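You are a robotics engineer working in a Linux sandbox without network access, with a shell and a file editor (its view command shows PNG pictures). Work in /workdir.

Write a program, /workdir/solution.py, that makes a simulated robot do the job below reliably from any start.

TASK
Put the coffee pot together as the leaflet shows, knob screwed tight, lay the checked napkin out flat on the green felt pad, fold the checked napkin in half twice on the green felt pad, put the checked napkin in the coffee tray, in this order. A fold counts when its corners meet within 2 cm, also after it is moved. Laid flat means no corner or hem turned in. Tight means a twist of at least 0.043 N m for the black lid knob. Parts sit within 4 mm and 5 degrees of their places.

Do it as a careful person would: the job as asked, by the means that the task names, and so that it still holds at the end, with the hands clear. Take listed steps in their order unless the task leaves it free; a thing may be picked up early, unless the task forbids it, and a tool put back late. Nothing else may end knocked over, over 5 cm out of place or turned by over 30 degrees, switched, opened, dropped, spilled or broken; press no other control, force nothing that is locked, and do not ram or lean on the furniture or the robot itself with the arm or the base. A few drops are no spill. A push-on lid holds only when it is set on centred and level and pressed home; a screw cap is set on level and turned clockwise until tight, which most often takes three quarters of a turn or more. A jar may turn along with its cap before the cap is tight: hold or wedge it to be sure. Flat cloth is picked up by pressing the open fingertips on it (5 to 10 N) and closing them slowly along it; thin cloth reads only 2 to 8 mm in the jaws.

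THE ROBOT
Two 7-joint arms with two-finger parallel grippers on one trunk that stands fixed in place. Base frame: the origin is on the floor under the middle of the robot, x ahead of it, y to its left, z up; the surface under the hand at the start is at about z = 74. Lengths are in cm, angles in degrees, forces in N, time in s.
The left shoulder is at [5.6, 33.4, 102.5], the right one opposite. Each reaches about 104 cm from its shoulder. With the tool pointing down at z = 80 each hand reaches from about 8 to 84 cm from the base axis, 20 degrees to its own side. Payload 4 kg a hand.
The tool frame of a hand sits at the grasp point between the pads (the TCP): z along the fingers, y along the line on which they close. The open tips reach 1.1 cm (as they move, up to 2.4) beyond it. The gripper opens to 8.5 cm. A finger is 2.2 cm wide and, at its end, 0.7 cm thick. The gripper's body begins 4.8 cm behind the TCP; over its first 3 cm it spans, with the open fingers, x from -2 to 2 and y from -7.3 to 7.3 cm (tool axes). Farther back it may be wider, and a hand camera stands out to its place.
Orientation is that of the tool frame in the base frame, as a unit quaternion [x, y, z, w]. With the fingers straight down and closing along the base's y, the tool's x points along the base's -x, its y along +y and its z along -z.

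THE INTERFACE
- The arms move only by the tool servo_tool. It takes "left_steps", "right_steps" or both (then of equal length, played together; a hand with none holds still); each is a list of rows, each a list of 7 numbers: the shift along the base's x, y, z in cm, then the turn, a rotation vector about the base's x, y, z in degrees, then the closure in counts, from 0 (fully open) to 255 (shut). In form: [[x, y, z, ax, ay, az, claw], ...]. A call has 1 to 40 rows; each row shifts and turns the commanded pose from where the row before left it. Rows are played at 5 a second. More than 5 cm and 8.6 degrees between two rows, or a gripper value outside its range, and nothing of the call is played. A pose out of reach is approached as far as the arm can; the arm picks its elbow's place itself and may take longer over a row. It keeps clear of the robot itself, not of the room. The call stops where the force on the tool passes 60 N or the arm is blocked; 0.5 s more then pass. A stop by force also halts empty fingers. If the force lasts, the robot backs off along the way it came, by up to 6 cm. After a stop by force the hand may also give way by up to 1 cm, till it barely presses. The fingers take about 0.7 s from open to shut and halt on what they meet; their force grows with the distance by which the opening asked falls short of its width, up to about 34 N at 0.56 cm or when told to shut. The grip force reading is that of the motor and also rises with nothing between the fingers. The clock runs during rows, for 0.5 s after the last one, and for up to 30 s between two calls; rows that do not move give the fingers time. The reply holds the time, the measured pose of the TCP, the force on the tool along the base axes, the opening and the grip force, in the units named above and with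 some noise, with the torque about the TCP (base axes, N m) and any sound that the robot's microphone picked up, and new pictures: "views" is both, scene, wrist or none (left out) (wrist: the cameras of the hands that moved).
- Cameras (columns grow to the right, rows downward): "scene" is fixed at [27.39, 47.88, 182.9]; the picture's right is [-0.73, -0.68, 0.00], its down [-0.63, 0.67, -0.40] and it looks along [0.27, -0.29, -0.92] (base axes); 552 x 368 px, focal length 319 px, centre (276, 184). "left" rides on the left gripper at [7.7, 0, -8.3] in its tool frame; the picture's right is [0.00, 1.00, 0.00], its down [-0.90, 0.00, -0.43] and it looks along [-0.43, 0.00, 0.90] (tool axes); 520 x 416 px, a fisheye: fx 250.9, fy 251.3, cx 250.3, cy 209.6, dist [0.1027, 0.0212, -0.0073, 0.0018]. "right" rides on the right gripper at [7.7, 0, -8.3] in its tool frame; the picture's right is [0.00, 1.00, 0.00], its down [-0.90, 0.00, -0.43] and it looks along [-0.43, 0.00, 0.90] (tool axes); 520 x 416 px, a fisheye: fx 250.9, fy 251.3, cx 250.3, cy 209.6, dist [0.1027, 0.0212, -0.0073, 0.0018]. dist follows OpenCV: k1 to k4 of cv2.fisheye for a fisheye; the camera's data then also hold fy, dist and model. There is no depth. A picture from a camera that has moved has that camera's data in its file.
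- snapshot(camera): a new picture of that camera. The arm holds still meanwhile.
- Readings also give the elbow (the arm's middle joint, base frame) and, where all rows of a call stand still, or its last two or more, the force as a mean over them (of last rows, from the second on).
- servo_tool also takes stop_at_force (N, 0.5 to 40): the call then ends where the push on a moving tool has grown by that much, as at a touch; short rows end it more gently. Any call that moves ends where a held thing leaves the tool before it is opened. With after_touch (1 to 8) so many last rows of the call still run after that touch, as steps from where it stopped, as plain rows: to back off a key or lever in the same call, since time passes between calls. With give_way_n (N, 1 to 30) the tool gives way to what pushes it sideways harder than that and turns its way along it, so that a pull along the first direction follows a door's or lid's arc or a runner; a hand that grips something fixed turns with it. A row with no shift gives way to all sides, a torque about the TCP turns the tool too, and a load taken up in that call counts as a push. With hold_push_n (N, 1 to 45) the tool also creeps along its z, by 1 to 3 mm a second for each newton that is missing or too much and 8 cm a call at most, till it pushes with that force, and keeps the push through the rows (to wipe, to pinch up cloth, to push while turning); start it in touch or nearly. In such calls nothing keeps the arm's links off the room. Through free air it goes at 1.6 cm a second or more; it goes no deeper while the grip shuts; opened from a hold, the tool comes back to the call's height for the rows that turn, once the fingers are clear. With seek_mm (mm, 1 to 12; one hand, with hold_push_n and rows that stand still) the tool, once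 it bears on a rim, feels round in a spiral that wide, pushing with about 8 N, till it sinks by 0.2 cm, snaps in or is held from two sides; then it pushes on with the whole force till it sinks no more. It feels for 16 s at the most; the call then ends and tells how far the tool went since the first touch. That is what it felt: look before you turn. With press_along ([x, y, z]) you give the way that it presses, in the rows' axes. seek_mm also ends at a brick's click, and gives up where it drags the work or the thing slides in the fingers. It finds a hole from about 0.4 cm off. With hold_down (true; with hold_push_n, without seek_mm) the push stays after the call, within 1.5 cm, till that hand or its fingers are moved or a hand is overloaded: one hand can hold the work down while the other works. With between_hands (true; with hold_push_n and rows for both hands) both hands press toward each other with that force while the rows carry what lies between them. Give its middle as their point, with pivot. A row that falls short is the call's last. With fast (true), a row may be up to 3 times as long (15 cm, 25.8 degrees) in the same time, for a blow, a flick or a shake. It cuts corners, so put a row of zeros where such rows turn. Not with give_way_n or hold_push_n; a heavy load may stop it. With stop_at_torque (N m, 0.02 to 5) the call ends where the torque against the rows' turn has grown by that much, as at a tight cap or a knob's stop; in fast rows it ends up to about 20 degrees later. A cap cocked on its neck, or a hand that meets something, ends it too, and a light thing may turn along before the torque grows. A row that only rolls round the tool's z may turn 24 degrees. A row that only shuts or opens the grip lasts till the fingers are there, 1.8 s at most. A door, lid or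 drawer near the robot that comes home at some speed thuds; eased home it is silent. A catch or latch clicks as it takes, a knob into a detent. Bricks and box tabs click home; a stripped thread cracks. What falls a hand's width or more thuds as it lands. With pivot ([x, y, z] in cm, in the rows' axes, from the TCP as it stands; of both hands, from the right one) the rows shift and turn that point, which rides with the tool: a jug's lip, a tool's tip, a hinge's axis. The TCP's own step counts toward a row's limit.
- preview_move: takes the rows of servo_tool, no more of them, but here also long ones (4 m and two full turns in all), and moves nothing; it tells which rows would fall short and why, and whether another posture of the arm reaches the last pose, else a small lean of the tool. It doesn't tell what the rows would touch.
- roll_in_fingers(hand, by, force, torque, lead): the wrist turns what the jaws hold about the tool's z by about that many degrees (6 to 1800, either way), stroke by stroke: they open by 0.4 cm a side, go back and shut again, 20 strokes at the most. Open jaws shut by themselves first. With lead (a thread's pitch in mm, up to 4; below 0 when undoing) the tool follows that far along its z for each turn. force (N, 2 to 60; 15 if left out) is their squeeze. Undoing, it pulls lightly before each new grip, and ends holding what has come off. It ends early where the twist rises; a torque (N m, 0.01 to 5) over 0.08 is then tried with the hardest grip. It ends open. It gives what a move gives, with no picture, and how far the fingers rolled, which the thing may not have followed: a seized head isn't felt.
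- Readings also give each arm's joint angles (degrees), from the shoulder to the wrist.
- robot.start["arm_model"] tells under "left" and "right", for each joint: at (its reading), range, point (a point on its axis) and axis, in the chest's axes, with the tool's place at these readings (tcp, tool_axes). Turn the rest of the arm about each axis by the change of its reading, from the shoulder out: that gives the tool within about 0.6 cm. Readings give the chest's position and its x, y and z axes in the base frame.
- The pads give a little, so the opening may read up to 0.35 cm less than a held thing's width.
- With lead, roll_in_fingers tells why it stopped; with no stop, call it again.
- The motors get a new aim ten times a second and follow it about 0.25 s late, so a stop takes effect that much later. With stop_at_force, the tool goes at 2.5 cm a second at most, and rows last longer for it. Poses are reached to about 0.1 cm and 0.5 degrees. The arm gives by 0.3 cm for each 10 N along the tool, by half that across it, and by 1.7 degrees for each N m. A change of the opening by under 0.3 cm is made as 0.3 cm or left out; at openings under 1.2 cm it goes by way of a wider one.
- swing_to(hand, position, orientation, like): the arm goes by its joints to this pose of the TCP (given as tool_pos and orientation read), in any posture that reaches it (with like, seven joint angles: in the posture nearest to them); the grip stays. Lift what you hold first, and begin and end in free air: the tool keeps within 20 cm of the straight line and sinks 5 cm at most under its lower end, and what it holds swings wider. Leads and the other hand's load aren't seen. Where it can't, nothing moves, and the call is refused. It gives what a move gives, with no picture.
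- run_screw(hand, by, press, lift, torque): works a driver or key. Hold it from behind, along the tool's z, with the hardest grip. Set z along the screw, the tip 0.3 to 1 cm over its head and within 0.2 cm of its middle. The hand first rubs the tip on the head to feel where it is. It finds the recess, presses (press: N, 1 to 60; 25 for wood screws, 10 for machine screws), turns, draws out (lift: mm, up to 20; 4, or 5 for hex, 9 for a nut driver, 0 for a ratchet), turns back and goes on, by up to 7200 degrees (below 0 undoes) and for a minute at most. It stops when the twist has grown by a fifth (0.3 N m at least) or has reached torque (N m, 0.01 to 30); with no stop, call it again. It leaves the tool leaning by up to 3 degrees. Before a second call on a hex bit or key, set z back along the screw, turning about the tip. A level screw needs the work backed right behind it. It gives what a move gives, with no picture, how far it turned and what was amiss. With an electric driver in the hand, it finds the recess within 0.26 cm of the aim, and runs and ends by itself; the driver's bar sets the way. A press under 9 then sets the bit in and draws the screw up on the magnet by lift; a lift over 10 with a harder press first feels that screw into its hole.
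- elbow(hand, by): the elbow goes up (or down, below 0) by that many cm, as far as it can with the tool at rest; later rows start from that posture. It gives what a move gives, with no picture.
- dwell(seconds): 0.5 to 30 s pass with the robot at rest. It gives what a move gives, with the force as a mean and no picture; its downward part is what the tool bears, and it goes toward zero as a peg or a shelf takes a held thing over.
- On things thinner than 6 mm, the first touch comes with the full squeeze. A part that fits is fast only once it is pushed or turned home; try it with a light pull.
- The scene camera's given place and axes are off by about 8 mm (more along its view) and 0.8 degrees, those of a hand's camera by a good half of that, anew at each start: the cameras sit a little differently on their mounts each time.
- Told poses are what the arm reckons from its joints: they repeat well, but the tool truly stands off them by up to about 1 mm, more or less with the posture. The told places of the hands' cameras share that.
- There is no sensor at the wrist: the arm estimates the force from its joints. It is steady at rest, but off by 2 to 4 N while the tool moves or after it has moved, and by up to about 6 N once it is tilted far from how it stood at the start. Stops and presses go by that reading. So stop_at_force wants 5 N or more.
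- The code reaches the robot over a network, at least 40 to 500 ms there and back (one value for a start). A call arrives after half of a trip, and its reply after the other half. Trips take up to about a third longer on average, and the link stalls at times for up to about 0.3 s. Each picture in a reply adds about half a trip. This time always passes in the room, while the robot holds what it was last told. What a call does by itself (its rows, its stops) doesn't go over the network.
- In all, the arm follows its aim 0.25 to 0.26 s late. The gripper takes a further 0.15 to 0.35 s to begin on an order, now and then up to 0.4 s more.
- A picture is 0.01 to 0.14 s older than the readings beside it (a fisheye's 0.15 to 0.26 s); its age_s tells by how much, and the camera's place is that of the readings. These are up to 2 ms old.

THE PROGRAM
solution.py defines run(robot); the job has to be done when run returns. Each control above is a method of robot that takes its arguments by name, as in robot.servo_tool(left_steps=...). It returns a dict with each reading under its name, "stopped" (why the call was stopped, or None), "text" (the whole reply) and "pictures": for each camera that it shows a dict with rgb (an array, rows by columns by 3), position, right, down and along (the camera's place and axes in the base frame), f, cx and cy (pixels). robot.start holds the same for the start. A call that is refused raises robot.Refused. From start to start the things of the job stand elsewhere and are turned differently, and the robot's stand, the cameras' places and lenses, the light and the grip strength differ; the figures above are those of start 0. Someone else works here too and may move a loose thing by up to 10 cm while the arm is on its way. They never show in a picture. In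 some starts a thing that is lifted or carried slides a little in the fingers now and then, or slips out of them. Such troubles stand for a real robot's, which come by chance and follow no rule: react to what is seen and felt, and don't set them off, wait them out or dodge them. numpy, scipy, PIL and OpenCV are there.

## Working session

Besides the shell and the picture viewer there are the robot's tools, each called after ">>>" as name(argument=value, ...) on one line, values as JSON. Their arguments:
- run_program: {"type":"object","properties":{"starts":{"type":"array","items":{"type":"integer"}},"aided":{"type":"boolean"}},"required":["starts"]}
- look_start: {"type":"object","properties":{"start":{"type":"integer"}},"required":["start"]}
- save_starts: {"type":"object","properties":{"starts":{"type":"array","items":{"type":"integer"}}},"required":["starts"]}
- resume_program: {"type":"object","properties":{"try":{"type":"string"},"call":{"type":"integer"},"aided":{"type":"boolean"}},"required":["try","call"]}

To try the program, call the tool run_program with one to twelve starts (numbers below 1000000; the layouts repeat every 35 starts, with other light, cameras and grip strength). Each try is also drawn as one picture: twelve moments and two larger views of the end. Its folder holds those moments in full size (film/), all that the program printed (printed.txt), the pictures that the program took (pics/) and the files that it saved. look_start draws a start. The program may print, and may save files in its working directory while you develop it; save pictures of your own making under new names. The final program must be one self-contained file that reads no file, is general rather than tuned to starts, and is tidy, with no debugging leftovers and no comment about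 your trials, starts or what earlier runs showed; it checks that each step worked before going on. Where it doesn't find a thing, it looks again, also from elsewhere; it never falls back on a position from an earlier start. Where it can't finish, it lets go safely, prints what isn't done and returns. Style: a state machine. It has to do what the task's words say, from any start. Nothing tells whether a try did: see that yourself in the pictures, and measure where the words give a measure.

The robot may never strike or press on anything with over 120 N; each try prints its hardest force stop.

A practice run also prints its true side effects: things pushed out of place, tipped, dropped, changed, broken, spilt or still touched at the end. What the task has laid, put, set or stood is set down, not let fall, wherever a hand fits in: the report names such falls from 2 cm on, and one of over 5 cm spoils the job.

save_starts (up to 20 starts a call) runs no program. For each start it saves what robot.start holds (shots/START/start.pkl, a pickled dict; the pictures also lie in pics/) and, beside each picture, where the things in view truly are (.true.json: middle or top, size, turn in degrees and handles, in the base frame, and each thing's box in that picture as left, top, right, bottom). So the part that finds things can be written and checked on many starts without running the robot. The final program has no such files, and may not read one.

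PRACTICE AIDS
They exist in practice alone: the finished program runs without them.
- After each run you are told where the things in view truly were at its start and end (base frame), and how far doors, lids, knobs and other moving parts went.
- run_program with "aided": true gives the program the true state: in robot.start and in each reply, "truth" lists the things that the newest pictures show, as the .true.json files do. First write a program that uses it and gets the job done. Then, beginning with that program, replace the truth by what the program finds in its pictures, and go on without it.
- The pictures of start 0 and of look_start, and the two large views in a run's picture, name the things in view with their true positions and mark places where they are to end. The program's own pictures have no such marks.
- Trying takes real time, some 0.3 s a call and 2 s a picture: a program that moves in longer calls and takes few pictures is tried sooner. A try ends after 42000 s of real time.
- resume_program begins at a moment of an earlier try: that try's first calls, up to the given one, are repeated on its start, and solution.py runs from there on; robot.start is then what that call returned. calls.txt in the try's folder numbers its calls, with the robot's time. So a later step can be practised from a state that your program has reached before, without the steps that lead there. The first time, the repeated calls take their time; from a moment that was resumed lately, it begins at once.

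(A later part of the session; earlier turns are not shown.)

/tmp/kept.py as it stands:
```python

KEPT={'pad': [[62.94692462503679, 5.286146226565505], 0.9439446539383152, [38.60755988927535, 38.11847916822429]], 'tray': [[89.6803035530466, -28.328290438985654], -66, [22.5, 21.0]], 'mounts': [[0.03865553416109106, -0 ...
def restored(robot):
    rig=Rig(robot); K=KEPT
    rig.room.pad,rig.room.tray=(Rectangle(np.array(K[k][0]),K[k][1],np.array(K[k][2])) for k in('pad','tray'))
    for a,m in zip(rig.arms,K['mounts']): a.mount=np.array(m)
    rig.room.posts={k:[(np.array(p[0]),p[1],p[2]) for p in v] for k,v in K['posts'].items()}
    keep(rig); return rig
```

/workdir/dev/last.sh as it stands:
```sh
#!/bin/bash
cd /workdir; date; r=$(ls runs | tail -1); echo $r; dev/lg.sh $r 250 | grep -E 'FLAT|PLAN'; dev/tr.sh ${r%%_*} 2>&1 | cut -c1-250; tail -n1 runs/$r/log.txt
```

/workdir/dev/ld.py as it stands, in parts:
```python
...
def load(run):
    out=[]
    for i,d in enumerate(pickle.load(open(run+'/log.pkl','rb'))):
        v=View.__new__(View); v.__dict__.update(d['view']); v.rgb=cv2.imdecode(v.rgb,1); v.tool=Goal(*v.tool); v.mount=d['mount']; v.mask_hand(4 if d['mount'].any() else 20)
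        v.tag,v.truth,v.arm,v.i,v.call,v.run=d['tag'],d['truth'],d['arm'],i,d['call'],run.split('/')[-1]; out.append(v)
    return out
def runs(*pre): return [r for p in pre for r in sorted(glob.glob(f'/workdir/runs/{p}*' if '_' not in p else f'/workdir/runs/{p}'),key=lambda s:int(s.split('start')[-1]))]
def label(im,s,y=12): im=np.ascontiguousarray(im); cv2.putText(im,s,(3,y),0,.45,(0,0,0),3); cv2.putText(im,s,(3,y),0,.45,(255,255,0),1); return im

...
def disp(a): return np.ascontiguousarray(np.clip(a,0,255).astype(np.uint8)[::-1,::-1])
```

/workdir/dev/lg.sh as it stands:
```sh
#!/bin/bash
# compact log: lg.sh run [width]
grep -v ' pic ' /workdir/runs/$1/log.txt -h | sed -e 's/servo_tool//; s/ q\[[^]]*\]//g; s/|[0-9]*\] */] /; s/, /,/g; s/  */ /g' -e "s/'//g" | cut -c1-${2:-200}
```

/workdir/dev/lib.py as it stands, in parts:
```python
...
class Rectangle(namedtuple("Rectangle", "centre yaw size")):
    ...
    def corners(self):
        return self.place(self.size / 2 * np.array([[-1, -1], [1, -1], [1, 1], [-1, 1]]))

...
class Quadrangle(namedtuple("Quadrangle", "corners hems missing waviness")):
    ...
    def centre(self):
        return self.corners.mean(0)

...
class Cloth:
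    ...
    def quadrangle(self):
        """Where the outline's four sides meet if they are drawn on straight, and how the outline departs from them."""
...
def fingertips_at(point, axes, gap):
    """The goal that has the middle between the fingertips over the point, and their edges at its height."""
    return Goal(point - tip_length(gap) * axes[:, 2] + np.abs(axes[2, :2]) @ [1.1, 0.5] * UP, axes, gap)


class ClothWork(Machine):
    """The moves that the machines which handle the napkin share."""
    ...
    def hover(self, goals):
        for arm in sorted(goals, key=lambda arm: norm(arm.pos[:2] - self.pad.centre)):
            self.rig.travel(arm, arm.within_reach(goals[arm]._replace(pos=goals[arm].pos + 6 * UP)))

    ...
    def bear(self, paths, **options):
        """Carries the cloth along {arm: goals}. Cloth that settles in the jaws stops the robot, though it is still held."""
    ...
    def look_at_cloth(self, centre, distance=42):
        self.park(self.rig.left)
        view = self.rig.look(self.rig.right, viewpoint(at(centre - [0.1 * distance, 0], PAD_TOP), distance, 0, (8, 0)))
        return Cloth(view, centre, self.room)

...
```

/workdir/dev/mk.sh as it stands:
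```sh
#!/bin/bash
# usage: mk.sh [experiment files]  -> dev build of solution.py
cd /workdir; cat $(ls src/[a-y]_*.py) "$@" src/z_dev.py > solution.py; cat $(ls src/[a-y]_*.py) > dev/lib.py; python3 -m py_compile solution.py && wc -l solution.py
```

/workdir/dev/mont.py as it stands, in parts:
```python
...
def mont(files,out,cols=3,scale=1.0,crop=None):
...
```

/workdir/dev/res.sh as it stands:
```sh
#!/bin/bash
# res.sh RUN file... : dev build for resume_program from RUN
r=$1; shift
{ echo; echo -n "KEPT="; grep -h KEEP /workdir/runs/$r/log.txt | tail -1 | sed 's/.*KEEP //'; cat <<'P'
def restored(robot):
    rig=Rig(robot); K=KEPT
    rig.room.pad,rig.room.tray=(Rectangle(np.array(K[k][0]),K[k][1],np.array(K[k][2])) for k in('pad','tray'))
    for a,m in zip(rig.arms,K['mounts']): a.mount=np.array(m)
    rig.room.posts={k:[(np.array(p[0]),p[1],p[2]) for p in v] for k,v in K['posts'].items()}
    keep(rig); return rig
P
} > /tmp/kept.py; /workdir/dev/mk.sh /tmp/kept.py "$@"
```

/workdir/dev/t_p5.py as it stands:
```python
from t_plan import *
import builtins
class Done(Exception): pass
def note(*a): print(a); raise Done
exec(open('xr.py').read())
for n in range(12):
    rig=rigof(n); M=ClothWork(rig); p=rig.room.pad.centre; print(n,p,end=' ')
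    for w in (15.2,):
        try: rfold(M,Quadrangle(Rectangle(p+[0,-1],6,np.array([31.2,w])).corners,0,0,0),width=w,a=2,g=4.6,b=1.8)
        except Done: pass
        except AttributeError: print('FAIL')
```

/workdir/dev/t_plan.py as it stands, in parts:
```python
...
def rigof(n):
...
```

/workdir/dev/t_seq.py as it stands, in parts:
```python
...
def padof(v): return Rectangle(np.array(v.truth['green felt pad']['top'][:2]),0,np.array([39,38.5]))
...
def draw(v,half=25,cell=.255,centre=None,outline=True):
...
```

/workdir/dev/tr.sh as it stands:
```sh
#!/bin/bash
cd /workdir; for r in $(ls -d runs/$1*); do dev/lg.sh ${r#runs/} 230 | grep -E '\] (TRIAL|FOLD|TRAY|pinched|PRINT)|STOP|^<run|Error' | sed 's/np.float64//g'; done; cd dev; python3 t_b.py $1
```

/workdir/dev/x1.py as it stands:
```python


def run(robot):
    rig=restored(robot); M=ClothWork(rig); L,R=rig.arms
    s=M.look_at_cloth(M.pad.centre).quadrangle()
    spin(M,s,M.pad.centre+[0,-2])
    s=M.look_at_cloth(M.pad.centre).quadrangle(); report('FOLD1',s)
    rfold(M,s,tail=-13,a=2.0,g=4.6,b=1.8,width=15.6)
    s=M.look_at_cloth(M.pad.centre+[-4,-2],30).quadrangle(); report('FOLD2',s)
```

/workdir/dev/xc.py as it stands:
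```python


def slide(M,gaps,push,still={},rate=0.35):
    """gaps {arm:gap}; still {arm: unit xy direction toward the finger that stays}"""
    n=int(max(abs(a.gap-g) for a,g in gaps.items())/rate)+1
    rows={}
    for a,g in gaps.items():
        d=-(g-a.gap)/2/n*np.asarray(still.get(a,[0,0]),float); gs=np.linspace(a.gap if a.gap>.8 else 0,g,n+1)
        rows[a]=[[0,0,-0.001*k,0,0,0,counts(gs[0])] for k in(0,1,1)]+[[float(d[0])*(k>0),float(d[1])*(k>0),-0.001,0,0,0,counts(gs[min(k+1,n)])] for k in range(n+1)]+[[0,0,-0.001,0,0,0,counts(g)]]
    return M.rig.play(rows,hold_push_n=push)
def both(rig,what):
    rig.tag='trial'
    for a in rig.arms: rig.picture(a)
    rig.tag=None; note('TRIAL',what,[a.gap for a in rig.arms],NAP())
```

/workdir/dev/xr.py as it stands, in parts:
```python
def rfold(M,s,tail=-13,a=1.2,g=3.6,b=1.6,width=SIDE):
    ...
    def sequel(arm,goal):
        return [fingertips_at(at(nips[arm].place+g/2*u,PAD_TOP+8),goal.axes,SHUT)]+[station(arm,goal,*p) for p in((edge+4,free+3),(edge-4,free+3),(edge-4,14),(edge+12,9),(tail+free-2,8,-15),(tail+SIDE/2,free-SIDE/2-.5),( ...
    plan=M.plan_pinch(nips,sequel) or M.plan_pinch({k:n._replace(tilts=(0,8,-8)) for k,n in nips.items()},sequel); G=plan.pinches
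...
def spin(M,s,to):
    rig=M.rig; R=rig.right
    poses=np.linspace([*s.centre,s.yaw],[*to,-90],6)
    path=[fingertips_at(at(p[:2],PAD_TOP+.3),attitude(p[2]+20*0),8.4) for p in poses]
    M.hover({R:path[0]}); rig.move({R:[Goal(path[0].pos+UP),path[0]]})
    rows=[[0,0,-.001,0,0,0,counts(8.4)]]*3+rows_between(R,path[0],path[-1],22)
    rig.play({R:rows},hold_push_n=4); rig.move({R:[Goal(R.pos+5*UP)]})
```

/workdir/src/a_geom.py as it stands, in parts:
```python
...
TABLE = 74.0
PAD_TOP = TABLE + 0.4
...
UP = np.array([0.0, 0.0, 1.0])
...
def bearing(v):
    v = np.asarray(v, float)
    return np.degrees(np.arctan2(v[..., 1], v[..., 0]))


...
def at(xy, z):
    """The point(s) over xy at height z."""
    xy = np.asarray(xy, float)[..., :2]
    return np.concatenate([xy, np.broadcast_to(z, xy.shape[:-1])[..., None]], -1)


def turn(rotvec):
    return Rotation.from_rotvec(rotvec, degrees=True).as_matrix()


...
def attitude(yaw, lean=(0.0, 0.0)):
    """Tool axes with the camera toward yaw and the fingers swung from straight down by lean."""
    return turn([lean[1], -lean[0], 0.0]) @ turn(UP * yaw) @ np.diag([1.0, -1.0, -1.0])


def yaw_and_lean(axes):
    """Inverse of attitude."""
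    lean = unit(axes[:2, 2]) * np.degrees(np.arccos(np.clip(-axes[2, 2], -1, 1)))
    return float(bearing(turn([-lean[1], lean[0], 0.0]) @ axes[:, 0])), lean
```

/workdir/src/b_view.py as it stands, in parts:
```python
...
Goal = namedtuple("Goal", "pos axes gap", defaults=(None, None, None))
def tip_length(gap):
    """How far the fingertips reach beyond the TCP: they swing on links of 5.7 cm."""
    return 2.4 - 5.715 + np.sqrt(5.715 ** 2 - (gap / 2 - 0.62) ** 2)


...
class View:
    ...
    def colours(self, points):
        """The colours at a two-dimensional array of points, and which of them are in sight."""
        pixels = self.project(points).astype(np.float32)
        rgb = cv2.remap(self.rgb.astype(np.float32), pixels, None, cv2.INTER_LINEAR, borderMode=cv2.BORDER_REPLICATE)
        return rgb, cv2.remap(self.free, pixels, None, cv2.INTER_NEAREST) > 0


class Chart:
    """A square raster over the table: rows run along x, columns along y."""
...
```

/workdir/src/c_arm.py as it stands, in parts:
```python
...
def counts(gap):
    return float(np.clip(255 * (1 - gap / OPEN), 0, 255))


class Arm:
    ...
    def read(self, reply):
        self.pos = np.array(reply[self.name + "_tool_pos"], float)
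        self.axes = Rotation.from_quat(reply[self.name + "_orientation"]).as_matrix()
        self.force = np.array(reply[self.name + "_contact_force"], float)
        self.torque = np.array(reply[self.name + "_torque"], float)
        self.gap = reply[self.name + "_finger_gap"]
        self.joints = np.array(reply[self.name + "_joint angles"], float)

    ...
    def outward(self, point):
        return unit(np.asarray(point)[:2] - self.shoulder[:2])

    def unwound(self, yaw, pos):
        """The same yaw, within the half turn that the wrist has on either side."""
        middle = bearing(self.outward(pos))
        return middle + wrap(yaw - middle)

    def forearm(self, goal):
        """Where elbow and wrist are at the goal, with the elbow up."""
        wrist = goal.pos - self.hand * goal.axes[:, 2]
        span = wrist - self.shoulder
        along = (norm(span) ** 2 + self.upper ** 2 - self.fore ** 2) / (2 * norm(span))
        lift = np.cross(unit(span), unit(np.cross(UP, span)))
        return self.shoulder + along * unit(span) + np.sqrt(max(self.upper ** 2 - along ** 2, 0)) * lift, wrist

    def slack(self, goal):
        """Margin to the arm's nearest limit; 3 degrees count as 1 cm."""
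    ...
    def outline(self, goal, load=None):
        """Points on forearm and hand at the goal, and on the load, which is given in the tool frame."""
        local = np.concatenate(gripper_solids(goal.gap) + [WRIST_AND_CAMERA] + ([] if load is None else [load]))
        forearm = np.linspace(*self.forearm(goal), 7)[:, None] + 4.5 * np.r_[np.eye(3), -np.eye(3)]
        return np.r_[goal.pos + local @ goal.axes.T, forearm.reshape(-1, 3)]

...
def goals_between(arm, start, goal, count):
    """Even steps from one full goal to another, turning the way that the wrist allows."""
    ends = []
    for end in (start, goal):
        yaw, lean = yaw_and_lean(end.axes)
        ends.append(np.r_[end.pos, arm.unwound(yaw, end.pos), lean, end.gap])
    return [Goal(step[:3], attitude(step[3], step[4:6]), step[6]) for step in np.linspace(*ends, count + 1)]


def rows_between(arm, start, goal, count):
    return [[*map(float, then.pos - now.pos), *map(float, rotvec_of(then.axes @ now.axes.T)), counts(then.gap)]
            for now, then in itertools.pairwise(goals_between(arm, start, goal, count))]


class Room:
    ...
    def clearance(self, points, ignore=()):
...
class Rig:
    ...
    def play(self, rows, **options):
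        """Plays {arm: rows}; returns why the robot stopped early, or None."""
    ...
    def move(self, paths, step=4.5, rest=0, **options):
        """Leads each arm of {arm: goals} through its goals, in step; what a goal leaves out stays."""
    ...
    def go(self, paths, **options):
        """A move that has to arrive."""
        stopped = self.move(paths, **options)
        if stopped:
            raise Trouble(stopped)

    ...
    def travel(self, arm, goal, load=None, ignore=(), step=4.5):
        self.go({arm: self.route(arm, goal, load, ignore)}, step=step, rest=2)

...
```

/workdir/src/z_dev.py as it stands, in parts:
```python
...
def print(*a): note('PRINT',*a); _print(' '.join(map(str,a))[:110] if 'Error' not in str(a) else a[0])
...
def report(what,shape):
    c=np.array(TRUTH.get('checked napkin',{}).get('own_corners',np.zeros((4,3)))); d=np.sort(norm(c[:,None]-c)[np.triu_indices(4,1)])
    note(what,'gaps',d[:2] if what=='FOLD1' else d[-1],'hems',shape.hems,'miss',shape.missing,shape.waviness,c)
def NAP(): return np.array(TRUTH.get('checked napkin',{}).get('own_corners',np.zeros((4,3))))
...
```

View /workdir/runs/056_start5/film.png

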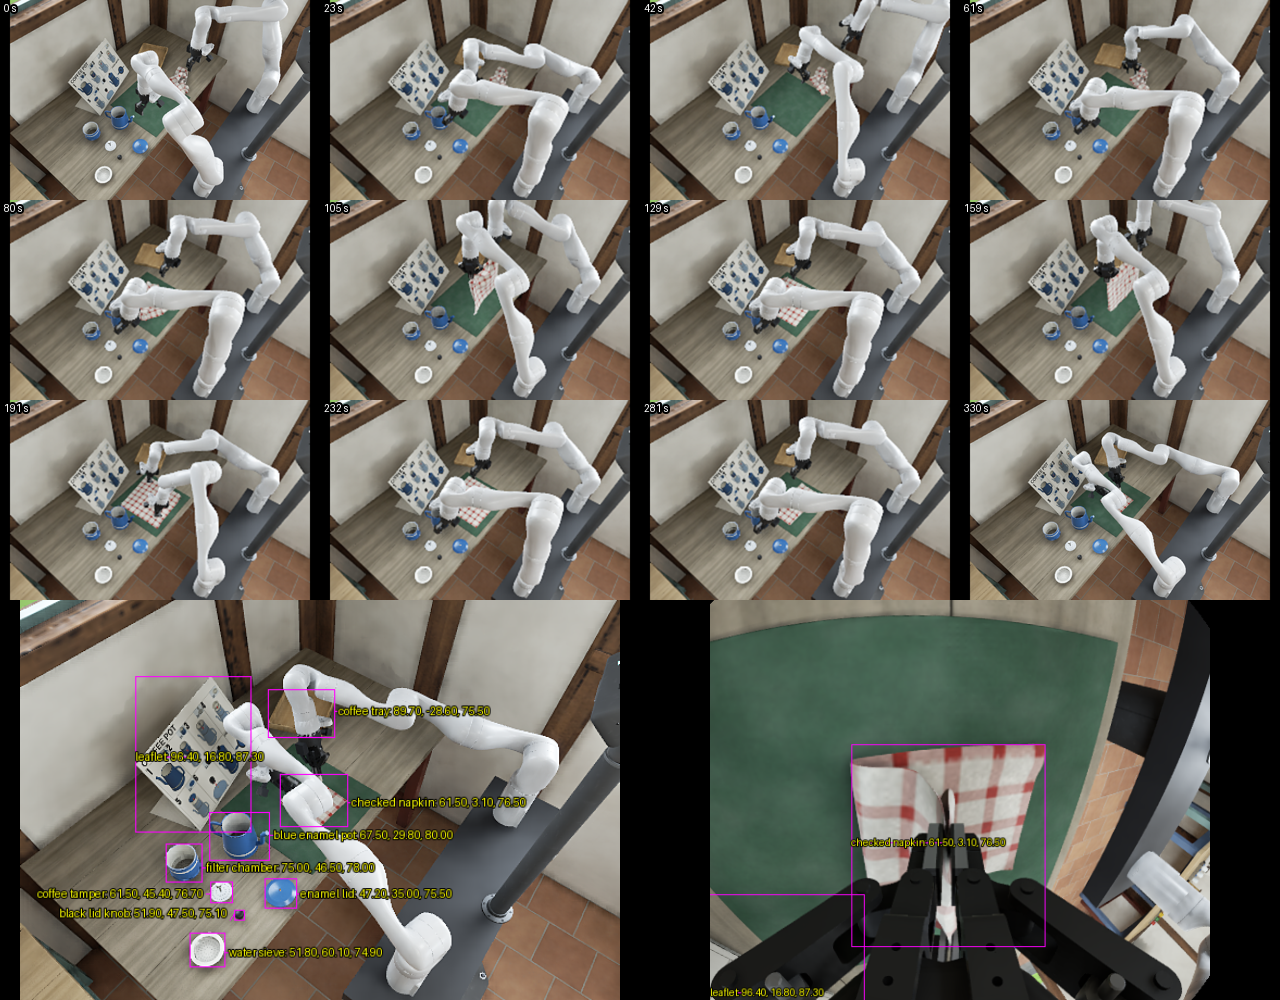

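```bash
cd /workdir && grep -v ' pic ' runs/056_start5/log.txt | head -26 | cut -c1-520; sed -n 118,130p runs/056_start5/calls.txt | cut -c1-400
```

```text
[0|579] KEEP {'pad': [[62.94692462503679, 5.286146226565505], 0.9439446539383152, [38.60755988927535, 38.11847916822429]], 'tray': [[89.6803035530466, -28.328290438985654], -66, [22.5, 21.0]], 'mounts': [[0.03865553416109106, -0.48369019265437346, -0.1830260928473977, 0.22536922330602074, 0.42230070456535157, -1.419042150432982], [0.1099475238386992, 0.35136082671658103, 0.08586803552089482, 0.014071208917376177, 0.4938732146837597, -0.8843370341485586]], 'posts': {'pot': [([67.5, 29.8], 5.5, 86.0), ([67.5, 29.8], 
[283|581]    #1 servo_tool  |r [56.7, 5.23, 106.87] F[-0.1, 0.4, -1.1] T-0.14 g8.52 q[35, 44, -13, 38, 14, 93, -43]  
[286|584]    #3 servo_tool  |r [59.2, 4.65, 81.8] F[-1.1, -0.3, -1.2] T0.13 g8.52 q[30, 60, -15, 52, 13, 69, -42]  
[287|586]    #4 servo_tool  |r [59.18, 4.64, 75.85] F[-1.0, 0.3, 0.3] T-0.02 g8.52 q[30, 64, -14, 55, 14, 63, -42]  
[292|608]    #5 servo_tool {'hold_push_n': 4} |r [63.0, 3.51, 75.71] F[-0.9, 1.1, 4.6] T0.01 g8.32 q[34, 67, 6, 46, -6, 67, -119]  
[294|611]    #6 servo_tool  |r [62.91, 3.34, 80.35] F[-1.5, 0.8, -1.9] T-0.14 g8.24 q[34, 64, 6, 45, -6, 72, -120]  
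[297|613]    #7 servo_tool  |r [56.72, 5.23, 106.94] F[-0.9, -0.5, -0.7] T-0.19 g8.52 q[37, 44, -8, 38, 11, 92, -41]  
[297|615] FOLD1 gaps [0.42 0.99] hems [30.98 15.23 31.19 15.13] miss [0.31 0.24 0.38 0.23] 0.44 [[77.5 12.  74.6] [46.9  9.6 75.4] [46.6  9.9 74.5] [77.4 12.4 74.5]]
[297|615] PLAN 5.20 [('left', array([97.,  1., -8.])), ('right', array([-83.,  -1.,   8.]))]
[302|618]    #9 servo_tool  |r [52.55, -3.81, 82.78] F[-0.7, 0.9, -1.1] T-0.06 g4.64 q[30, 43, 3, 86, -13, 49, -103]  
[306|621]    #10 servo_tool  |l [51.16, 8.43, 82.73] F[0.8, -0.8, 2.0] T-0.13 g4.56 q[26, 39, 2, 95, -13, 43, -112]  
[307|623]    #11 servo_tool  |l [51.17, 8.53, 76.83] F[0.9, -0.2, 2.2] T-0.06 g4.56 q[25, 45, 2, 97, -14, 35, -110] |r [52.59, -3.71, 76.82] F[-0.1, 0.8, 3.3] T-0.1 g4.64 q[29, 49, 2, 88, -14, 42, -100]  
[312|647]    #12 servo_tool {'hold_push_n': 7} |l [53.39, 8.65, 77.06] F[-3.3, -3.0, 5.4] T-0.17 g0.52 q[24, 46, 2, 93, -14, 38, -109] |r [54.79, -3.29, 77.07] F[-4.1, 0.0, 7.0] T-0.09 g0.44 q[28, 50, 2, 83, -14, 45, -100]  
[312|652] TRIAL shut [0.52, 0.44] [[77.4 11.9 74.6] [51.8  9.7 75.9] [50.6 10.3 74.5] [77.3 12.3 74.5]]
[318|683]    #15 servo_tool  |l [37.33, 8.06, 90.51] F[-0.4, -1.6, 1.0] T-0.06 g0.32 q[34, 20, 2, 112, -10, 45, -116] |r [37.35, -4.44, 90.48] F[-0.8, 1.1, -0.4] T-0.14 g0.44 q[42, 22, 5, 108, -11, 46, -119]  
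[324|719]    #16 servo_tool  |l [65.54, 8.0, 85.32] F[0.7, 0.2, -0.6] T-0.22 g0.32 q[21, 53, 4, 59, -11, 66, -104] |r [65.58, -4.18, 85.34] F[-0.4, 0.9, -0.4] T0.0 g0.44 q[24, 56, 6, 54, -13, 68, -107]  
[324|722] TRIAL top [0.32, 0.44] [[52.5 11.1 74.7] [63.8  8.8 80.7] [65.   9.7 79.6] [52.6 10.4 75.5]]
[326|735]    #19 servo_tool  |l [63.53, 9.18, 82.98] F[0.9, -0.6, -1.0] T-0.12 g0.32 q[15, 83, -4, 2, -12, 116, -112] |r [63.73, -3.23, 83.23] F[-0.4, -0.2, -1.1] T-0.03 g0.44 q[20, 81, 1, 3, -16, 111, -116]  
[330|758]    #20 servo_tool  |l [63.44, 9.19, 82.79] F[0.5, -1.3, -1.7] T-0.06 g0.32 q[15, 83, -7, 2, -10, 117, -112] |r [63.65, -3.3, 83.26] F[-0.9, -0.5, -1.4] T-0.04 g0.44 q[20, 81, 2, 4, -18, 111, -115]  
[330|763]    #21 servo_tool  |l [63.44, 9.2, 82.78] F[0.4, -1.3, -1.7] T-0.06 g0.32 q[15, 83, -7, 2, -10, 117, -112] |r [63.67, -3.3, 83.31] F[-0.7, -0.5, -0.9] T-0.02 g0.44 q[20, 81, 2, 4, -18, 111, -115]  
[330|763] Traceback (most recent call last):
  File "solution.py", line 1777, in run
    try: _run(_Spy(robot))
         ~~~~^^^^^^^^^^^^^
  File "solution.py", line 1722, in run
    rfold(M,s,tail=-13,a=2.0,g=4.6,b=1.8,width=15.6)
118 317.8 s servo_tool
119 323.6 s servo_tool
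120 323.7 s snapshot
121 323.8 s snapshot
122 325.8 s servo_tool
123 329.5 s servo_tool
124 330.3 s servo_tool
```

```bash
cd /workdir && sed -i 's/(tail+free-2,8,-15)/(tail+free-4.5,8,-15)/' dev/xr.py && sed -i 's/tail=-13,a=2.0/tail=-16,a=2.0/' dev/x1.py && sed -i 's/width=w,a=2/tail=-16,width=w,a=2/' dev/t_p5.py && dev/res.sh 050_start5 dev/xc.py dev/xr.py dev/x1.py && cd dev && python3 t_p5.py
```

```text
1787 solution.py
0 [58.  15.3] ('PLAN', np.float64(3.18489092952378), [('left', array([96.,  0.,  0.])), ('right', array([-84.,   0.,   0.]))])
1 [58.  15.3] ('PLAN', np.float64(3.1705259196790427), [('left', array([96.,  0.,  0.])), ('right', array([-84.,   0.,   0.]))])
2 [63.  10.3] ('PLAN', np.float64(5.731623613996501), [('left', array([96.,  1., -8.])), ('right', array([-84.,  -1.,   8.]))])
3 [58.   0.3] ('PLAN', np.float64(3.9666666666669004), [('left', array([96.,  0.,  0.])), ('right', array([-84.,   0.,   0.]))])
4 [58.   0.3] ('PLAN', np.float64(3.966666666666902), [('left', array([96.,  0.,  0.])), ('right', array([-84.,   0.,   0.]))])
5 [63.   5.3] ('PLAN', np.float64(3.7439515768478255), [('left', array([96.,  0.,  0.])), ('right', array([-84.,   0.,   0.]))])
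6 [58.   5.3] ('PLAN', np.float64(3.9666666666669057), [('left', array([96.,  0.,  0.])), ('right', array([-84.,   0.,   0.]))])
7 [58.  15.3] ('PLAN', np.float64(3.155872934068719), [('left', array([96.,  0.,  0.])), ('right', array([-84.,   0.,   0.]))])
8 [58.  -4.7] ('PLAN', np.float64(3.966666666666904), [('left', array([96.,  0.,  0.])), ('right', array([-84.,   0.,   0.]))])
9 [58.   5.3] ('PLAN', np.float64(3.966666666666904), [('left', array([96.,  0.,  0.])), ('right', array([-84.,   0.,   0.]))])
10 [63.  10.3] ('PLAN', np.float64(5.698245721856093), [('left', array([96.,  1., -8.])), ('right', array([-84.,  -1.,   8.]))])
11 [58.  -4.7] ('PLAN', np.float64(3.966666666666904), [('left', array([96.,  0.,  0.])), ('right', array([-84.,   0.,   0.]))])
```

>>> resume_program(try="053_start5", call=103, aided=true)

```text
start 5: the program ran to its end; ended at 344 s after 31 calls; force stops 0; side effects: none; picture: runs/057_start5/film.png
truly, at the start (base frame, cm): blue enamel pot middle [67.5, 29.8, 80.0], turned 24.0 degrees; filter chamber middle [75.0, 46.5, 78.0], turned 94.0 degrees; coffee tamper middle [61.5, 45.4, 76.7], turned 124.0 degrees; water sieve middle [51.8, 60.1, 74.9], turned -166.0 degrees; enamel lid middle [47.2, 35.0, 75.5], turned -18.0 degrees; black lid knob middle [51.9, 47.5, 75.1], turned -37.0 degrees; checked napkin middle [56.9, -21.4, 75.5], its own corners [[49.5, -11.1, 74.5], [47.5, -18.6, 75.4], [66.1, -27.6, 74.1], [58.1, -14.6, 75.8]], 24% lying open; green felt pad top [63.0, 5.3, 74.4], turned -90.0 degrees; coffee tray top [89.7, -28.6, 74.5], turned -68.0 degrees
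truly, at the end (base frame, cm): blue enamel pot middle [67.5, 29.8, 80.0], turned 24.0 degrees; filter chamber middle [75.0, 46.5, 78.0], turned 94.0 degrees; coffee tamper middle [61.5, 45.4, 76.7], turned 124.0 degrees; water sieve middle [51.8, 60.1, 74.9], turned -166.0 degrees; enamel lid middle [47.2, 35.0, 75.5], turned -18.0 degrees; black lid knob middle [51.9, 47.5, 75.1], turned -37.0 degrees; checked napkin middle [52.2, -3.2, 75.2], its own corners [[46.8, 10.5, 75.0], [44.2, 2.5, 75.2], [56.6, -1.5, 74.6], [41.6, -3.4, 75.1]], 29% lying open; green felt pad top [63.0, 5.3, 74.4], turned -90.0 degrees; coffee tray top [89.7, -28.6, 74.5], turned -68.0 degrees
```

```bash
cd /workdir && dev/last.sh
```

```text
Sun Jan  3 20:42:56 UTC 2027
057_start5
[297] PLAN 4.30 [(left,array([96., 0., 0.])),(right,array([-84., 0., 0.]))]
[297] FOLD1 gaps [0.42 1.12] hems [31.06 15.3 31.06 15.32] miss [0.28 0.33 0.37 0.27] 0.41 [[77.6 11.8 74.6] [47.2 9.8 75.4] [46.6 10.1 74.5] [77.5 12.2 74.5]]
[312] TRIAL shut [0.4,0.2] [[77.4 11.9 74.6] [51. 9.6 75.7] [50.2 10.2 74.5] [77.3 12.3 74.5]]
[322] TRIAL top [0.2,0.2] [[46.9 10.9 75.2] [61.4 9.3 80. ] [57.5 -0.2 74.5] [42.8 -3.7 75.2]]
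[326] TRIAL over [0.2,0.2] [[48.4 11.1 75. ] [49. 3.1 76. ] [57.5 -1.5 74.5] [42.4 -3.1 75.2]]
[328] TRIAL down [0.2,0.2] [[48.4 10.9 75. ] [49.1 3.2 75.8] [57.5 -1.8 74.7] [42.4 -3.4 75.2]]
[334] TRIAL open [4.56,4.96] [[46.7 10.4 75.2] [44.6 2.5 75.5] [56.6 -1.4 74.7] [41.8 -3.6 75.2]]
[344] FOLD2 gaps 15.50 hems [17.86 20.1 9.56 17.94] miss [1.13 1.27 0.08 0.15] 2.56 [[46.8 10.5 75. ] [44.2 2.5 75.2] [56.6 -1.5 74.6] [41.6 -3.4 75.1]]
[344|245] end
```

View /workdir/dev/o.png

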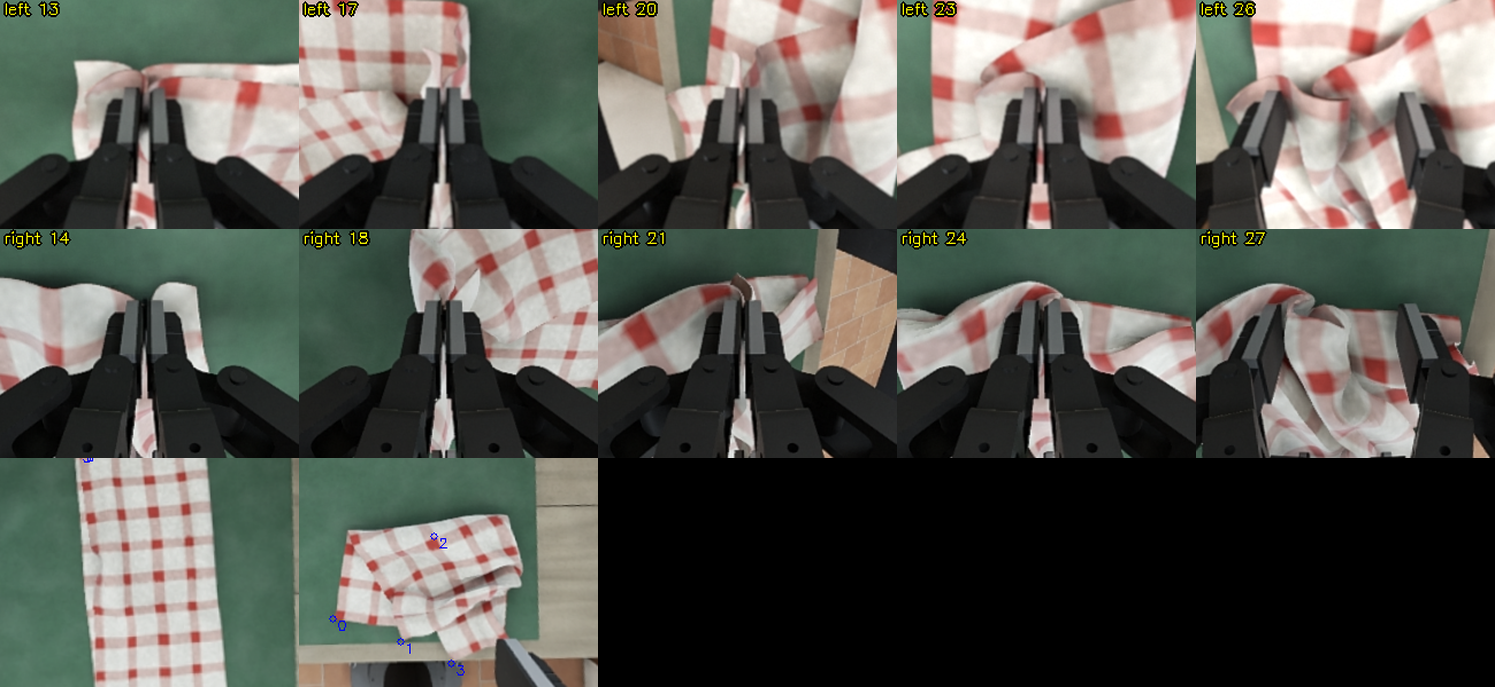

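```bash
cd /workdir && sed -i 's/a=2.0,g=4.6,b=1.8/a=1.8,g=5.8,b=2.0/' dev/x1.py && dev/res.sh 050_start5 dev/xc.py dev/xr.py dev/x1.py
```

```text
1787 solution.py
```

>>> resume_program(try="053_start5", call=103, aided=true)

```text
start 5: the program ran to its end; ended at 344 s after 31 calls; force stops 0; side effects: none; picture: runs/058_start5/film.png
truly, at the start (base frame, cm): blue enamel pot middle [67.5, 29.8, 80.0], turned 24.0 degrees; filter chamber middle [75.0, 46.5, 78.0], turned 94.0 degrees; coffee tamper middle [61.5, 45.4, 76.7], turned 124.0 degrees; water sieve middle [51.8, 60.1, 74.9], turned -166.0 degrees; enamel lid middle [47.2, 35.0, 75.5], turned -18.0 degrees; black lid knob middle [51.9, 47.5, 75.1], turned -37.0 degrees; checked napkin middle [56.9, -21.4, 75.5], its own corners [[49.5, -11.1, 74.5], [47.5, -18.6, 75.4], [66.1, -27.6, 74.1], [58.1, -14.6, 75.8]], 24% lying open; green felt pad top [63.0, 5.3, 74.4], turned -90.0 degrees; coffee tray top [89.7, -28.6, 74.5], turned -68.0 degrees
truly, at the end (base frame, cm): blue enamel pot middle [67.5, 29.8, 80.0], turned 24.0 degrees; filter chamber middle [75.0, 46.5, 78.0], turned 94.0 degrees; coffee tamper middle [61.5, 45.4, 76.7], turned 124.0 degrees; water sieve middle [51.8, 60.1, 74.9], turned -166.0 degrees; enamel lid middle [47.2, 35.0, 75.5], turned -18.0 degrees; black lid knob middle [51.9, 47.5, 75.1], turned -37.0 degrees; checked napkin middle [53.0, 2.1, 74.9], its own corners [[46.2, 10.6, 74.8], [46.7, 8.9, 75.4], [51.6, 9.8, 74.6], [44.7, 8.3, 75.3]], 27% lying open; green felt pad top [63.0, 5.3, 74.4], turned -90.0 degrees; coffee tray top [89.7, -28.6, 74.5], turned -68.0 degrees
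```

```bash
cd /workdir && dev/last.sh
```

```text
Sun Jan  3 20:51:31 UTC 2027
058_start5
[297] PLAN 3.82 [(left,array([96., 0., 0.])),(right,array([-84., 0., 0.]))]
[297] FOLD1 gaps [0.42 1.07] hems [31.04 15.29 31.07 15.27] miss [0.32 0.28 0.4 0.17] 0.41 [[77.5 12. 74.6] [47.1 9.5 75.4] [46.6 9.8 74.5] [77.4 12.4 74.5]]
[312] TRIAL shut [0.36,0.28] [[77.6 11.9 74.6] [52.6 9.7 75.5] [52.1 10.4 74.5] [77.4 12.4 74.5]]
[323] TRIAL top [0.32,0.28] [[47.5 10.6 74.8] [61.3 8.8 79.5] [62.5 9.2 78.7] [46.1 8.2 75.4]]
[326] TRIAL over [0.32,0.28] [[47.5 10.6 74.8] [52. 8.5 76.2] [53.5 9. 74.8] [46.1 8.2 75.4]]
[329] TRIAL down [0.32,0.28] [[47.5 10.7 74.8] [51.7 8.5 75.7] [53.4 9.5 74.6] [45.9 8.2 75.4]]
[334] TRIAL open [6.12,6.16] [[46.3 10.5 74.7] [46.4 8.1 75.7] [52. 9.6 74.5] [44.9 8. 75.5]]
[344] FOLD2 gaps 7.10 hems [15.72 15.54 16.01 15.21] miss [0.27 0.18 0.17 1.21] 0.85 [[46.2 10.6 74.8] [46.7 8.9 75.4] [51.6 9.8 74.6] [44.7 8.3 75.3]]
[344|257] end
```

View /workdir/dev/o.png

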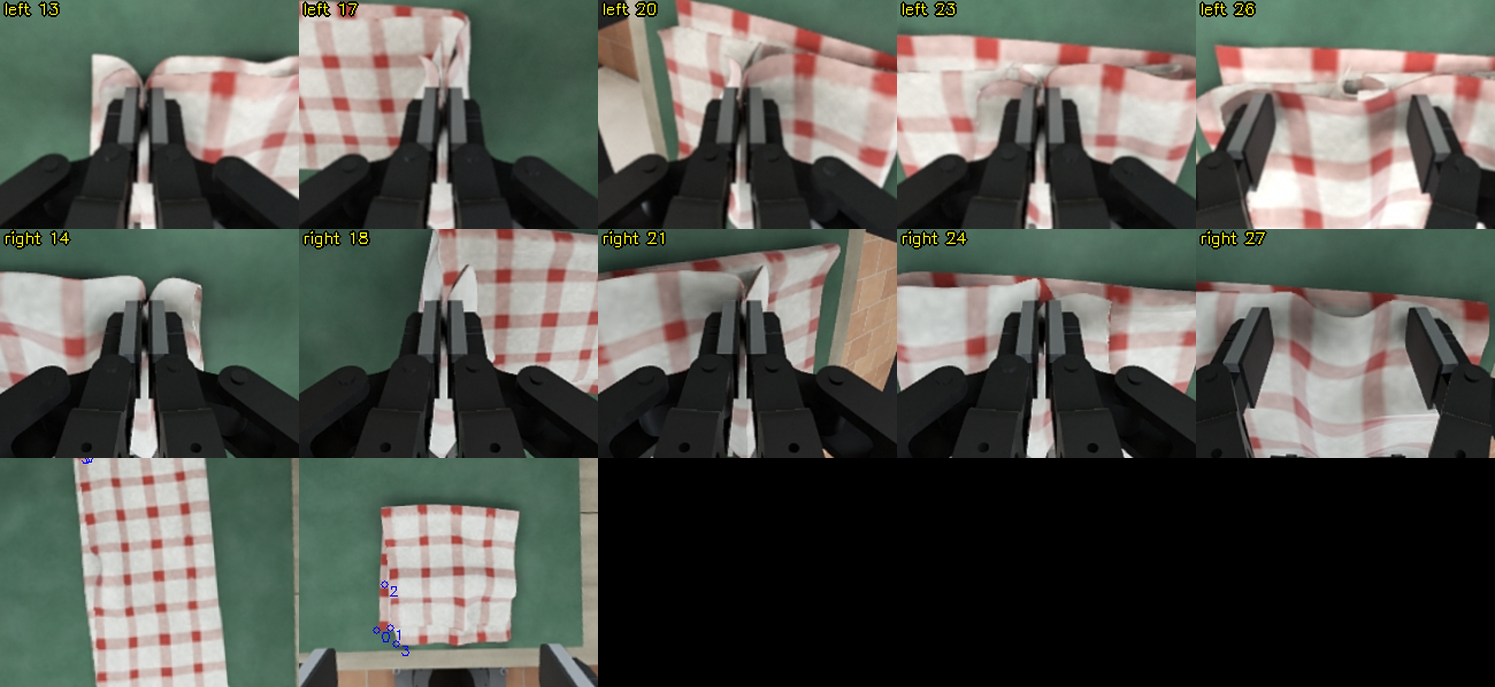

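```bash
cd /workdir/dev && cat > t_p6.py <<'E'
from t_plan import *
rig=rigof(0); print(rig.robot.start['arm_model']['right']['range'], rig.right.upper, rig.right.fore, rig.right.hand)
def side_goal(arm,tip,lean,flip,gap=0,toe=0):
    axes=turn(UP*arm.side*toe)@attitude(arm.side*flip,(0,-arm.side*lean))
    return Goal(tip-tip_length(gap)*axes[:,2],axes,gap)
seen=set()
for n in range(20):
    rig=rigof(n); M=ClothWork(rig); p=rig.room.pad.centre; pot=rig.room.posts['pot'][0][0]-p
    print(n,p,pot,end=' ')
    for arm in rig.arms:
        y=-9.5+arm.side*6.3
        out=[]
        for x,z,lean,flip in((-23.3,0,55,0),(-9,15,55,90),(5,.8,50,180),(5,.8,40,180),(5,.8,30,180),(-2,.8,45,180)):
            g=side_goal(arm,at(p+[x,y],74+z),lean,flip)
            out.append(f'{arm.slack(g):.0f}/{rig.room.clearance(arm.outline(g)):.0f}')
        print(arm.name[0],*out,end=' | ')
    print()
E
python3 t_p6.py
```

```text
[[-175.0, 175.0], [-126.0, 126.0], [-175.0, 175.0], [2.0, 145.0], [-175.0, 175.0], [-117.0, 117.0], [-175.0, 175.0]] 42.0773822854987 31.440551839940724 30.950279481775276
0 [58.  15.3] [10.5 25.7] l 5/10 16/8 10/-0 7/3 3/7 13/5 | r 5/10 15/10 9/7 5/8 -1/8 11/10 | 
1 [58.  15.3] [ 7.6 26.6] l 5/10 16/8 10/-1 7/3 3/7 13/3 | r 5/10 15/10 9/6 5/6 -1/6 11/10 | 
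2 [63.  10.3] [10.8 25.7] l 9/10 16/8 7/-0 4/3 -1/7 9/5 | r 9/10 17/10 7/-0 3/1 -1/3 9/3 | 
3 [58.   0.3] [ 7.5 25.3] l 5/10 14/8 8/-1 4/2 -2/6 10/2 | r 6/10 15/10 11/4 8/4 4/5 13/9 | 
4 [58.   0.3] [ 4.9 25.4] l 5/10 14/6 8/-2 4/2 -2/5 10/2 | r 6/10 15/10 11/0 8/1 4/3 13/5 | 
5 [63.   5.3] [ 4.5 24.5] l 9/10 16/5 6/-2 2/1 -2/4 8/1 | r 9/10 16/10 7/4 4/4 0/5 10/9 | 
6 [58.   5.3] [ 7.7 25.6] l 4/10 15/8 9/-1 5/2 -0/6 11/2 | r 5/10 16/10 10/2 7/2 2/3 13/6 | 
7 [58.  15.3] [10.4 24.7] l 5/10 16/8 10/-1 7/2 3/6 13/4 | r 5/10 15/10 9/-0 5/1 -1/1 11/5 | 
8 [58.  -4.7] [12.8 27.9] l 7/10 13/10 7/1 2/4 -4/8 9/7 | r 8/10 14/10 11/6 8/6 5/8 13/10 | 
9 [58.   5.3] [ 7.2 24.5] l 4/10 15/6 9/-2 5/1 -0/5 11/2 | r 5/10 16/10 10/1 7/1 2/2 13/7 | 
10 [63.  10.3] [ 6.4 28.6] l 9/10 16/8 7/-1 4/3 -1/7 9/3 | r 9/10 17/10 7/-0 3/1 -1/3 9/4 | 
11 [58.  -4.7] [13.1 26.3] l 7/10 13/10 7/1 2/4 -4/7 9/7 | r 8/10 14/10 11/6 8/6 5/6 13/10 | 
12 [58.   5.3] [ 9.4 24.9] l 4/10 15/7 9/-1 5/2 -0/6 11/4 | r 5/10 16/10 10/8 7/8 2/9 13/10 | 
13 [58.  15.3] [ 5.7 29.1] l 5/10 16/8 10/-1 7/3 3/7 13/3 | r 5/10 15/10 9/0 5/1 -1/3 11/5 | 
14 [58.  -4.7] [ 7.1 25.1] l 7/10 13/7 7/-1 2/2 -4/5 9/2 | r 8/10 14/10 11/3 8/4 5/4 13/9 | 
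15 [58.   5.3] [ 8.5 26.7] l 4/10 15/9 9/-1 5/3 -0/7 11/4 | r 5/10 16/10 10/10 7/10 2/10 13/10 | 
16 [58.   5.3] [ 2.8 27.2] l 4/10 15/5 9/-1 5/3 -0/6 11/1 | r 5/10 16/10 10/7 7/8 2/9 13/10 | 
17 [58.   5.3] [ 7.5 24.6] l 4/10 15/8 9/-1 5/1 -0/5 11/2 | r 5/10 16/10 10/0 7/1 2/3 13/4 | 
18 [58.  15.3] [13.5 25.4] l 5/10 16/9 10/1 7/4 3/7 13/6 | r 5/10 15/10 9/6 5/8 -1/8 11/10 | 
19 [58.  10.3] [13.3 26.8] l 4/10 17/10 10/1 6/4 1/8 12/7 | r 4/10 16/10 10/2 6/3 1/3 12/7 | 
```

```bash
cd /workdir/dev && cat > t_edge.py <<'E'
from t_seq import *
ims=[]
for r in runs('050')[:8]:
    V=[v for v in load(r) if 'look_at_cloth' in v.tag]; v=V[2]; p=padof(v)
    ch=Chart(p.centre+[-21.8,0],15,.08); im=disp(v.colours(at(ch.xy,74))[0])[100:280]
    im[im.shape[0]//2-3,::6]=(255,255,0)
    ims.append(label(im,r[-7:]+str(p.centre)))
mont(ims,'o.png',4,1)
E
python3 t_edge.py
```

```text
(no output)
```

View /workdir/dev/o.png

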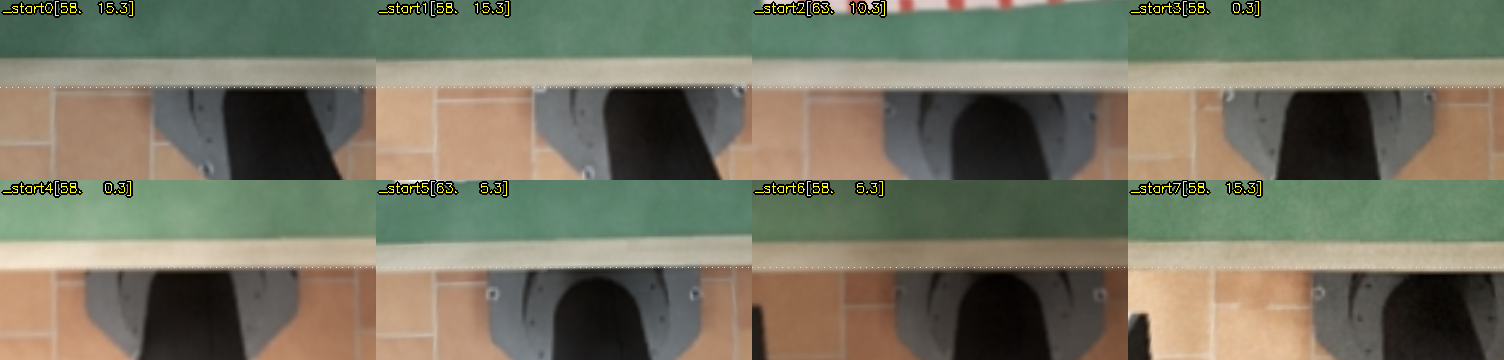

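```bash
cd /workdir && cat > /tmp/e.py <<'E'
import sys; sys.path.insert(0,'/workdir/dev'); from ed import *
sub('c_arm.py','''    def unwound(self, yaw, pos):
        """The same yaw, within the half turn that the wrist has on either side."""
        middle = bearing(self.outward(pos))
''','''    def unwound(self, yaw, pos, lean=(0.0, 0.0)):
        """The same yaw, within the half turn that the wrist has on either side."""
        axes = attitude(0.0, lean)
        elbow, wrist = self.forearm(Goal(at(pos, pos[2] if len(pos) > 2 else TABLE), axes))
        middle = -bearing((wrist - elbow) @ axes)
''','arm.unwound(yaw, end.pos), lean','arm.unwound(yaw, end.pos, lean), lean')
E
python3 /tmp/e.py
cat > dev/xf.py <<'E'


def side_goal(arm,tip,lean,flip,gap=0,toe=0):
    axes=turn(-UP*arm.side*-toe)@attitude(arm.side*flip,(0,-arm.side*lean))
    return Goal(tip-tip_length(gap)*axes[:,2],axes,gap)
def ffold(M,ys,depth=1.6):
    rig=M.rig; L,R=rig.arms; pad=M.pad; edge=pad.centre[0]-22
    def st(x,inside,z,flip,gap,lean=55,toe=0): return {a:side_goal(a,np.array([x,ys[a]-a.side*inside,TABLE+z]),lean,flip,gap,toe) for a in rig.arms}
    def P(*S): return {a:[s[a] for s in S] for a in rig.arms}
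    s=st(edge-2,-3,6,0,5,toe=8)
    for a in (R,L): rig.travel(a,s[a])
    rig.go(P(st(edge-1.6,-3,-1,0,5,toe=8)),step=1.5,rest=1); both(rig,'beside')
    rig.go(P(st(edge-1.5,2.9,-1,0,5,toe=8)),step=.8,rest=1); both(rig,'in')
    rig.go(P(st(edge-1.8,depth,-.3,0,0,toe=8)),step=.2,rest=3); both(rig,'shut')
    M.bear(P(st(edge-1.8,depth,5,25,0,toe=8),st(edge-1.5,depth,15,70,0,50,4)),step=1.5,rest=2); both(rig,'up')
    def tail():
        c=NAP()[[0,3]].mean(0); d=c[1]-ys[L]
        for a in ys: ys[a]+=d
        return c[0]
    T=tail()
    M.bear(P(st(T-15.6,depth,13.5,95,0,48),st(T-8,depth,8,140,0,45,-4),st(T-3.5,depth,4,172,0,42,-8)),step=1.2,rest=2); both(rig,'over')
    T=tail()
    M.bear(P(st(T-1.1,depth,1.5,179,0,42,-8)),step=.8,rest=2); both(rig,'down')
    o=st(T-1.1,depth+.5,2,179,1.6,42,-8)
    rig.move(P(o,o,o,st(T-1.1,-2.5,3,179,1.6,42,-8)),step=.8); both(rig,'out')
    rig.move(P(st(T-6,-2.5,14,120,1.6,20)))
E
cat > dev/x1.py <<'E'


def run(robot):
    rig=restored(robot); M=ClothWork(rig); L,R=rig.arms
    s=M.look_at_cloth(M.pad.centre).quadrangle()
    spin(M,s,M.pad.centre+[0,-9])
    s=M.look_at_cloth(M.pad.centre+[0,-9]).quadrangle(); report('FOLD1',s)
    path=[fingertips_at(at(p,PAD_TOP+.3),attitude(y-90),8.4) for p,y in((s.centre,s.yaw),(M.pad.centre+[-22-2.9+15.6,-9],0))]
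    M.hover({R:path[0]}); rig.move({R:[Goal(path[0].pos+UP),path[0]]})
    rig.play({R:[[0,0,-.001,0,0,0,counts(8.4)]]*3+rows_between(R,*path,14)},hold_push_n=4); rig.move({R:[Goal(R.pos+5*UP)]})
    s=M.look_at_cloth(M.pad.centre+[-10,-9]).quadrangle(); report('FOLD1',s)
    ffold(M,{L:s.corners[3][1],R:s.corners[0][1]})
    s=M.look_at_cloth(M.pad.centre+[-6,-9],30).quadrangle(); report('FOLD2',s)
E
cat > dev/t_b.py <<'E'
from t_seq import *
V=[v for r in runs(*sys.argv[1:]) for v in load(r)]
T=[v for a in('left','right') for v in V if v.tag=='trial' and v.arm==a]
mont([label(v.rgb[150:370,100:400].copy(),f'{v.arm} {v.call}') for v in T]+[draw(v,18,.138,outline=False)[0][20:240,:260] for v in V[1:] if 'look_at_cloth' in v.tag][-2:],'/workdir/dev/o.png',5,1.0)
E
dev/res.sh 050_start5 dev/xc.py dev/xr.py dev/xf.py dev/x1.py; cd dev; python3 - <<'E'
from t_plan import *
exec(open('xf.py').read())
rig=rigof(5)
for a in rig.arms:
  for x,z,f,l,t in((39,73,0,55,8),(39,89,70,50,4),(55,82,140,45,-4),(62,75.5,179,42,-8)):
    g=side_goal(a,np.array([x,-4+6*a.side,z]),l,f,0,t); y,ln=yaw_and_lean(g.axes); print(a.name,g.axes.T.ravel(),round(a.unwound(y,g.pos,ln)),round(a.slack(g),1),round(rig.room.clearance(a.outline(g)),1))
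E
```

```text
1819 solution.py
left [ 0.99  0.14  0.    0.08 -0.57  0.82  0.11 -0.81 -0.57] 8 5.3 10.0
left [ 0.3   0.63 -0.72  0.95 -0.15  0.26  0.05 -0.76 -0.64] 74 6.7 10.0
left [-0.73  0.51 -0.45  0.68  0.5  -0.54 -0.05 -0.71 -0.71] 136 14.0 5.6
left [-0.99  0.15 -0.01  0.12  0.73 -0.67 -0.09 -0.66 -0.74] 171 6.2 0.8
right [ 0.99 -0.14  0.   -0.08 -0.57 -0.82  0.11  0.81 -0.57] -8 5.3 10.0
right [ 0.3  -0.63 -0.72 -0.95 -0.15 -0.26  0.05  0.76 -0.64] -74 6.3 10.0
right [-0.73 -0.51 -0.45 -0.68  0.5   0.54 -0.05  0.71 -0.71] -136 15.4 10.0
right [-0.99 -0.15 -0.01 -0.12  0.73  0.67 -0.09  0.66 -0.74] -171 7.9 7.3
```

```bash
cd /workdir && sed -i 's/,45,-4)/,45,0)/; s/,42,-8)/,42,0)/g' dev/xf.py && dev/res.sh 050_start5 dev/xc.py dev/xr.py dev/xf.py dev/x1.py
```

```text
1819 solution.py
```

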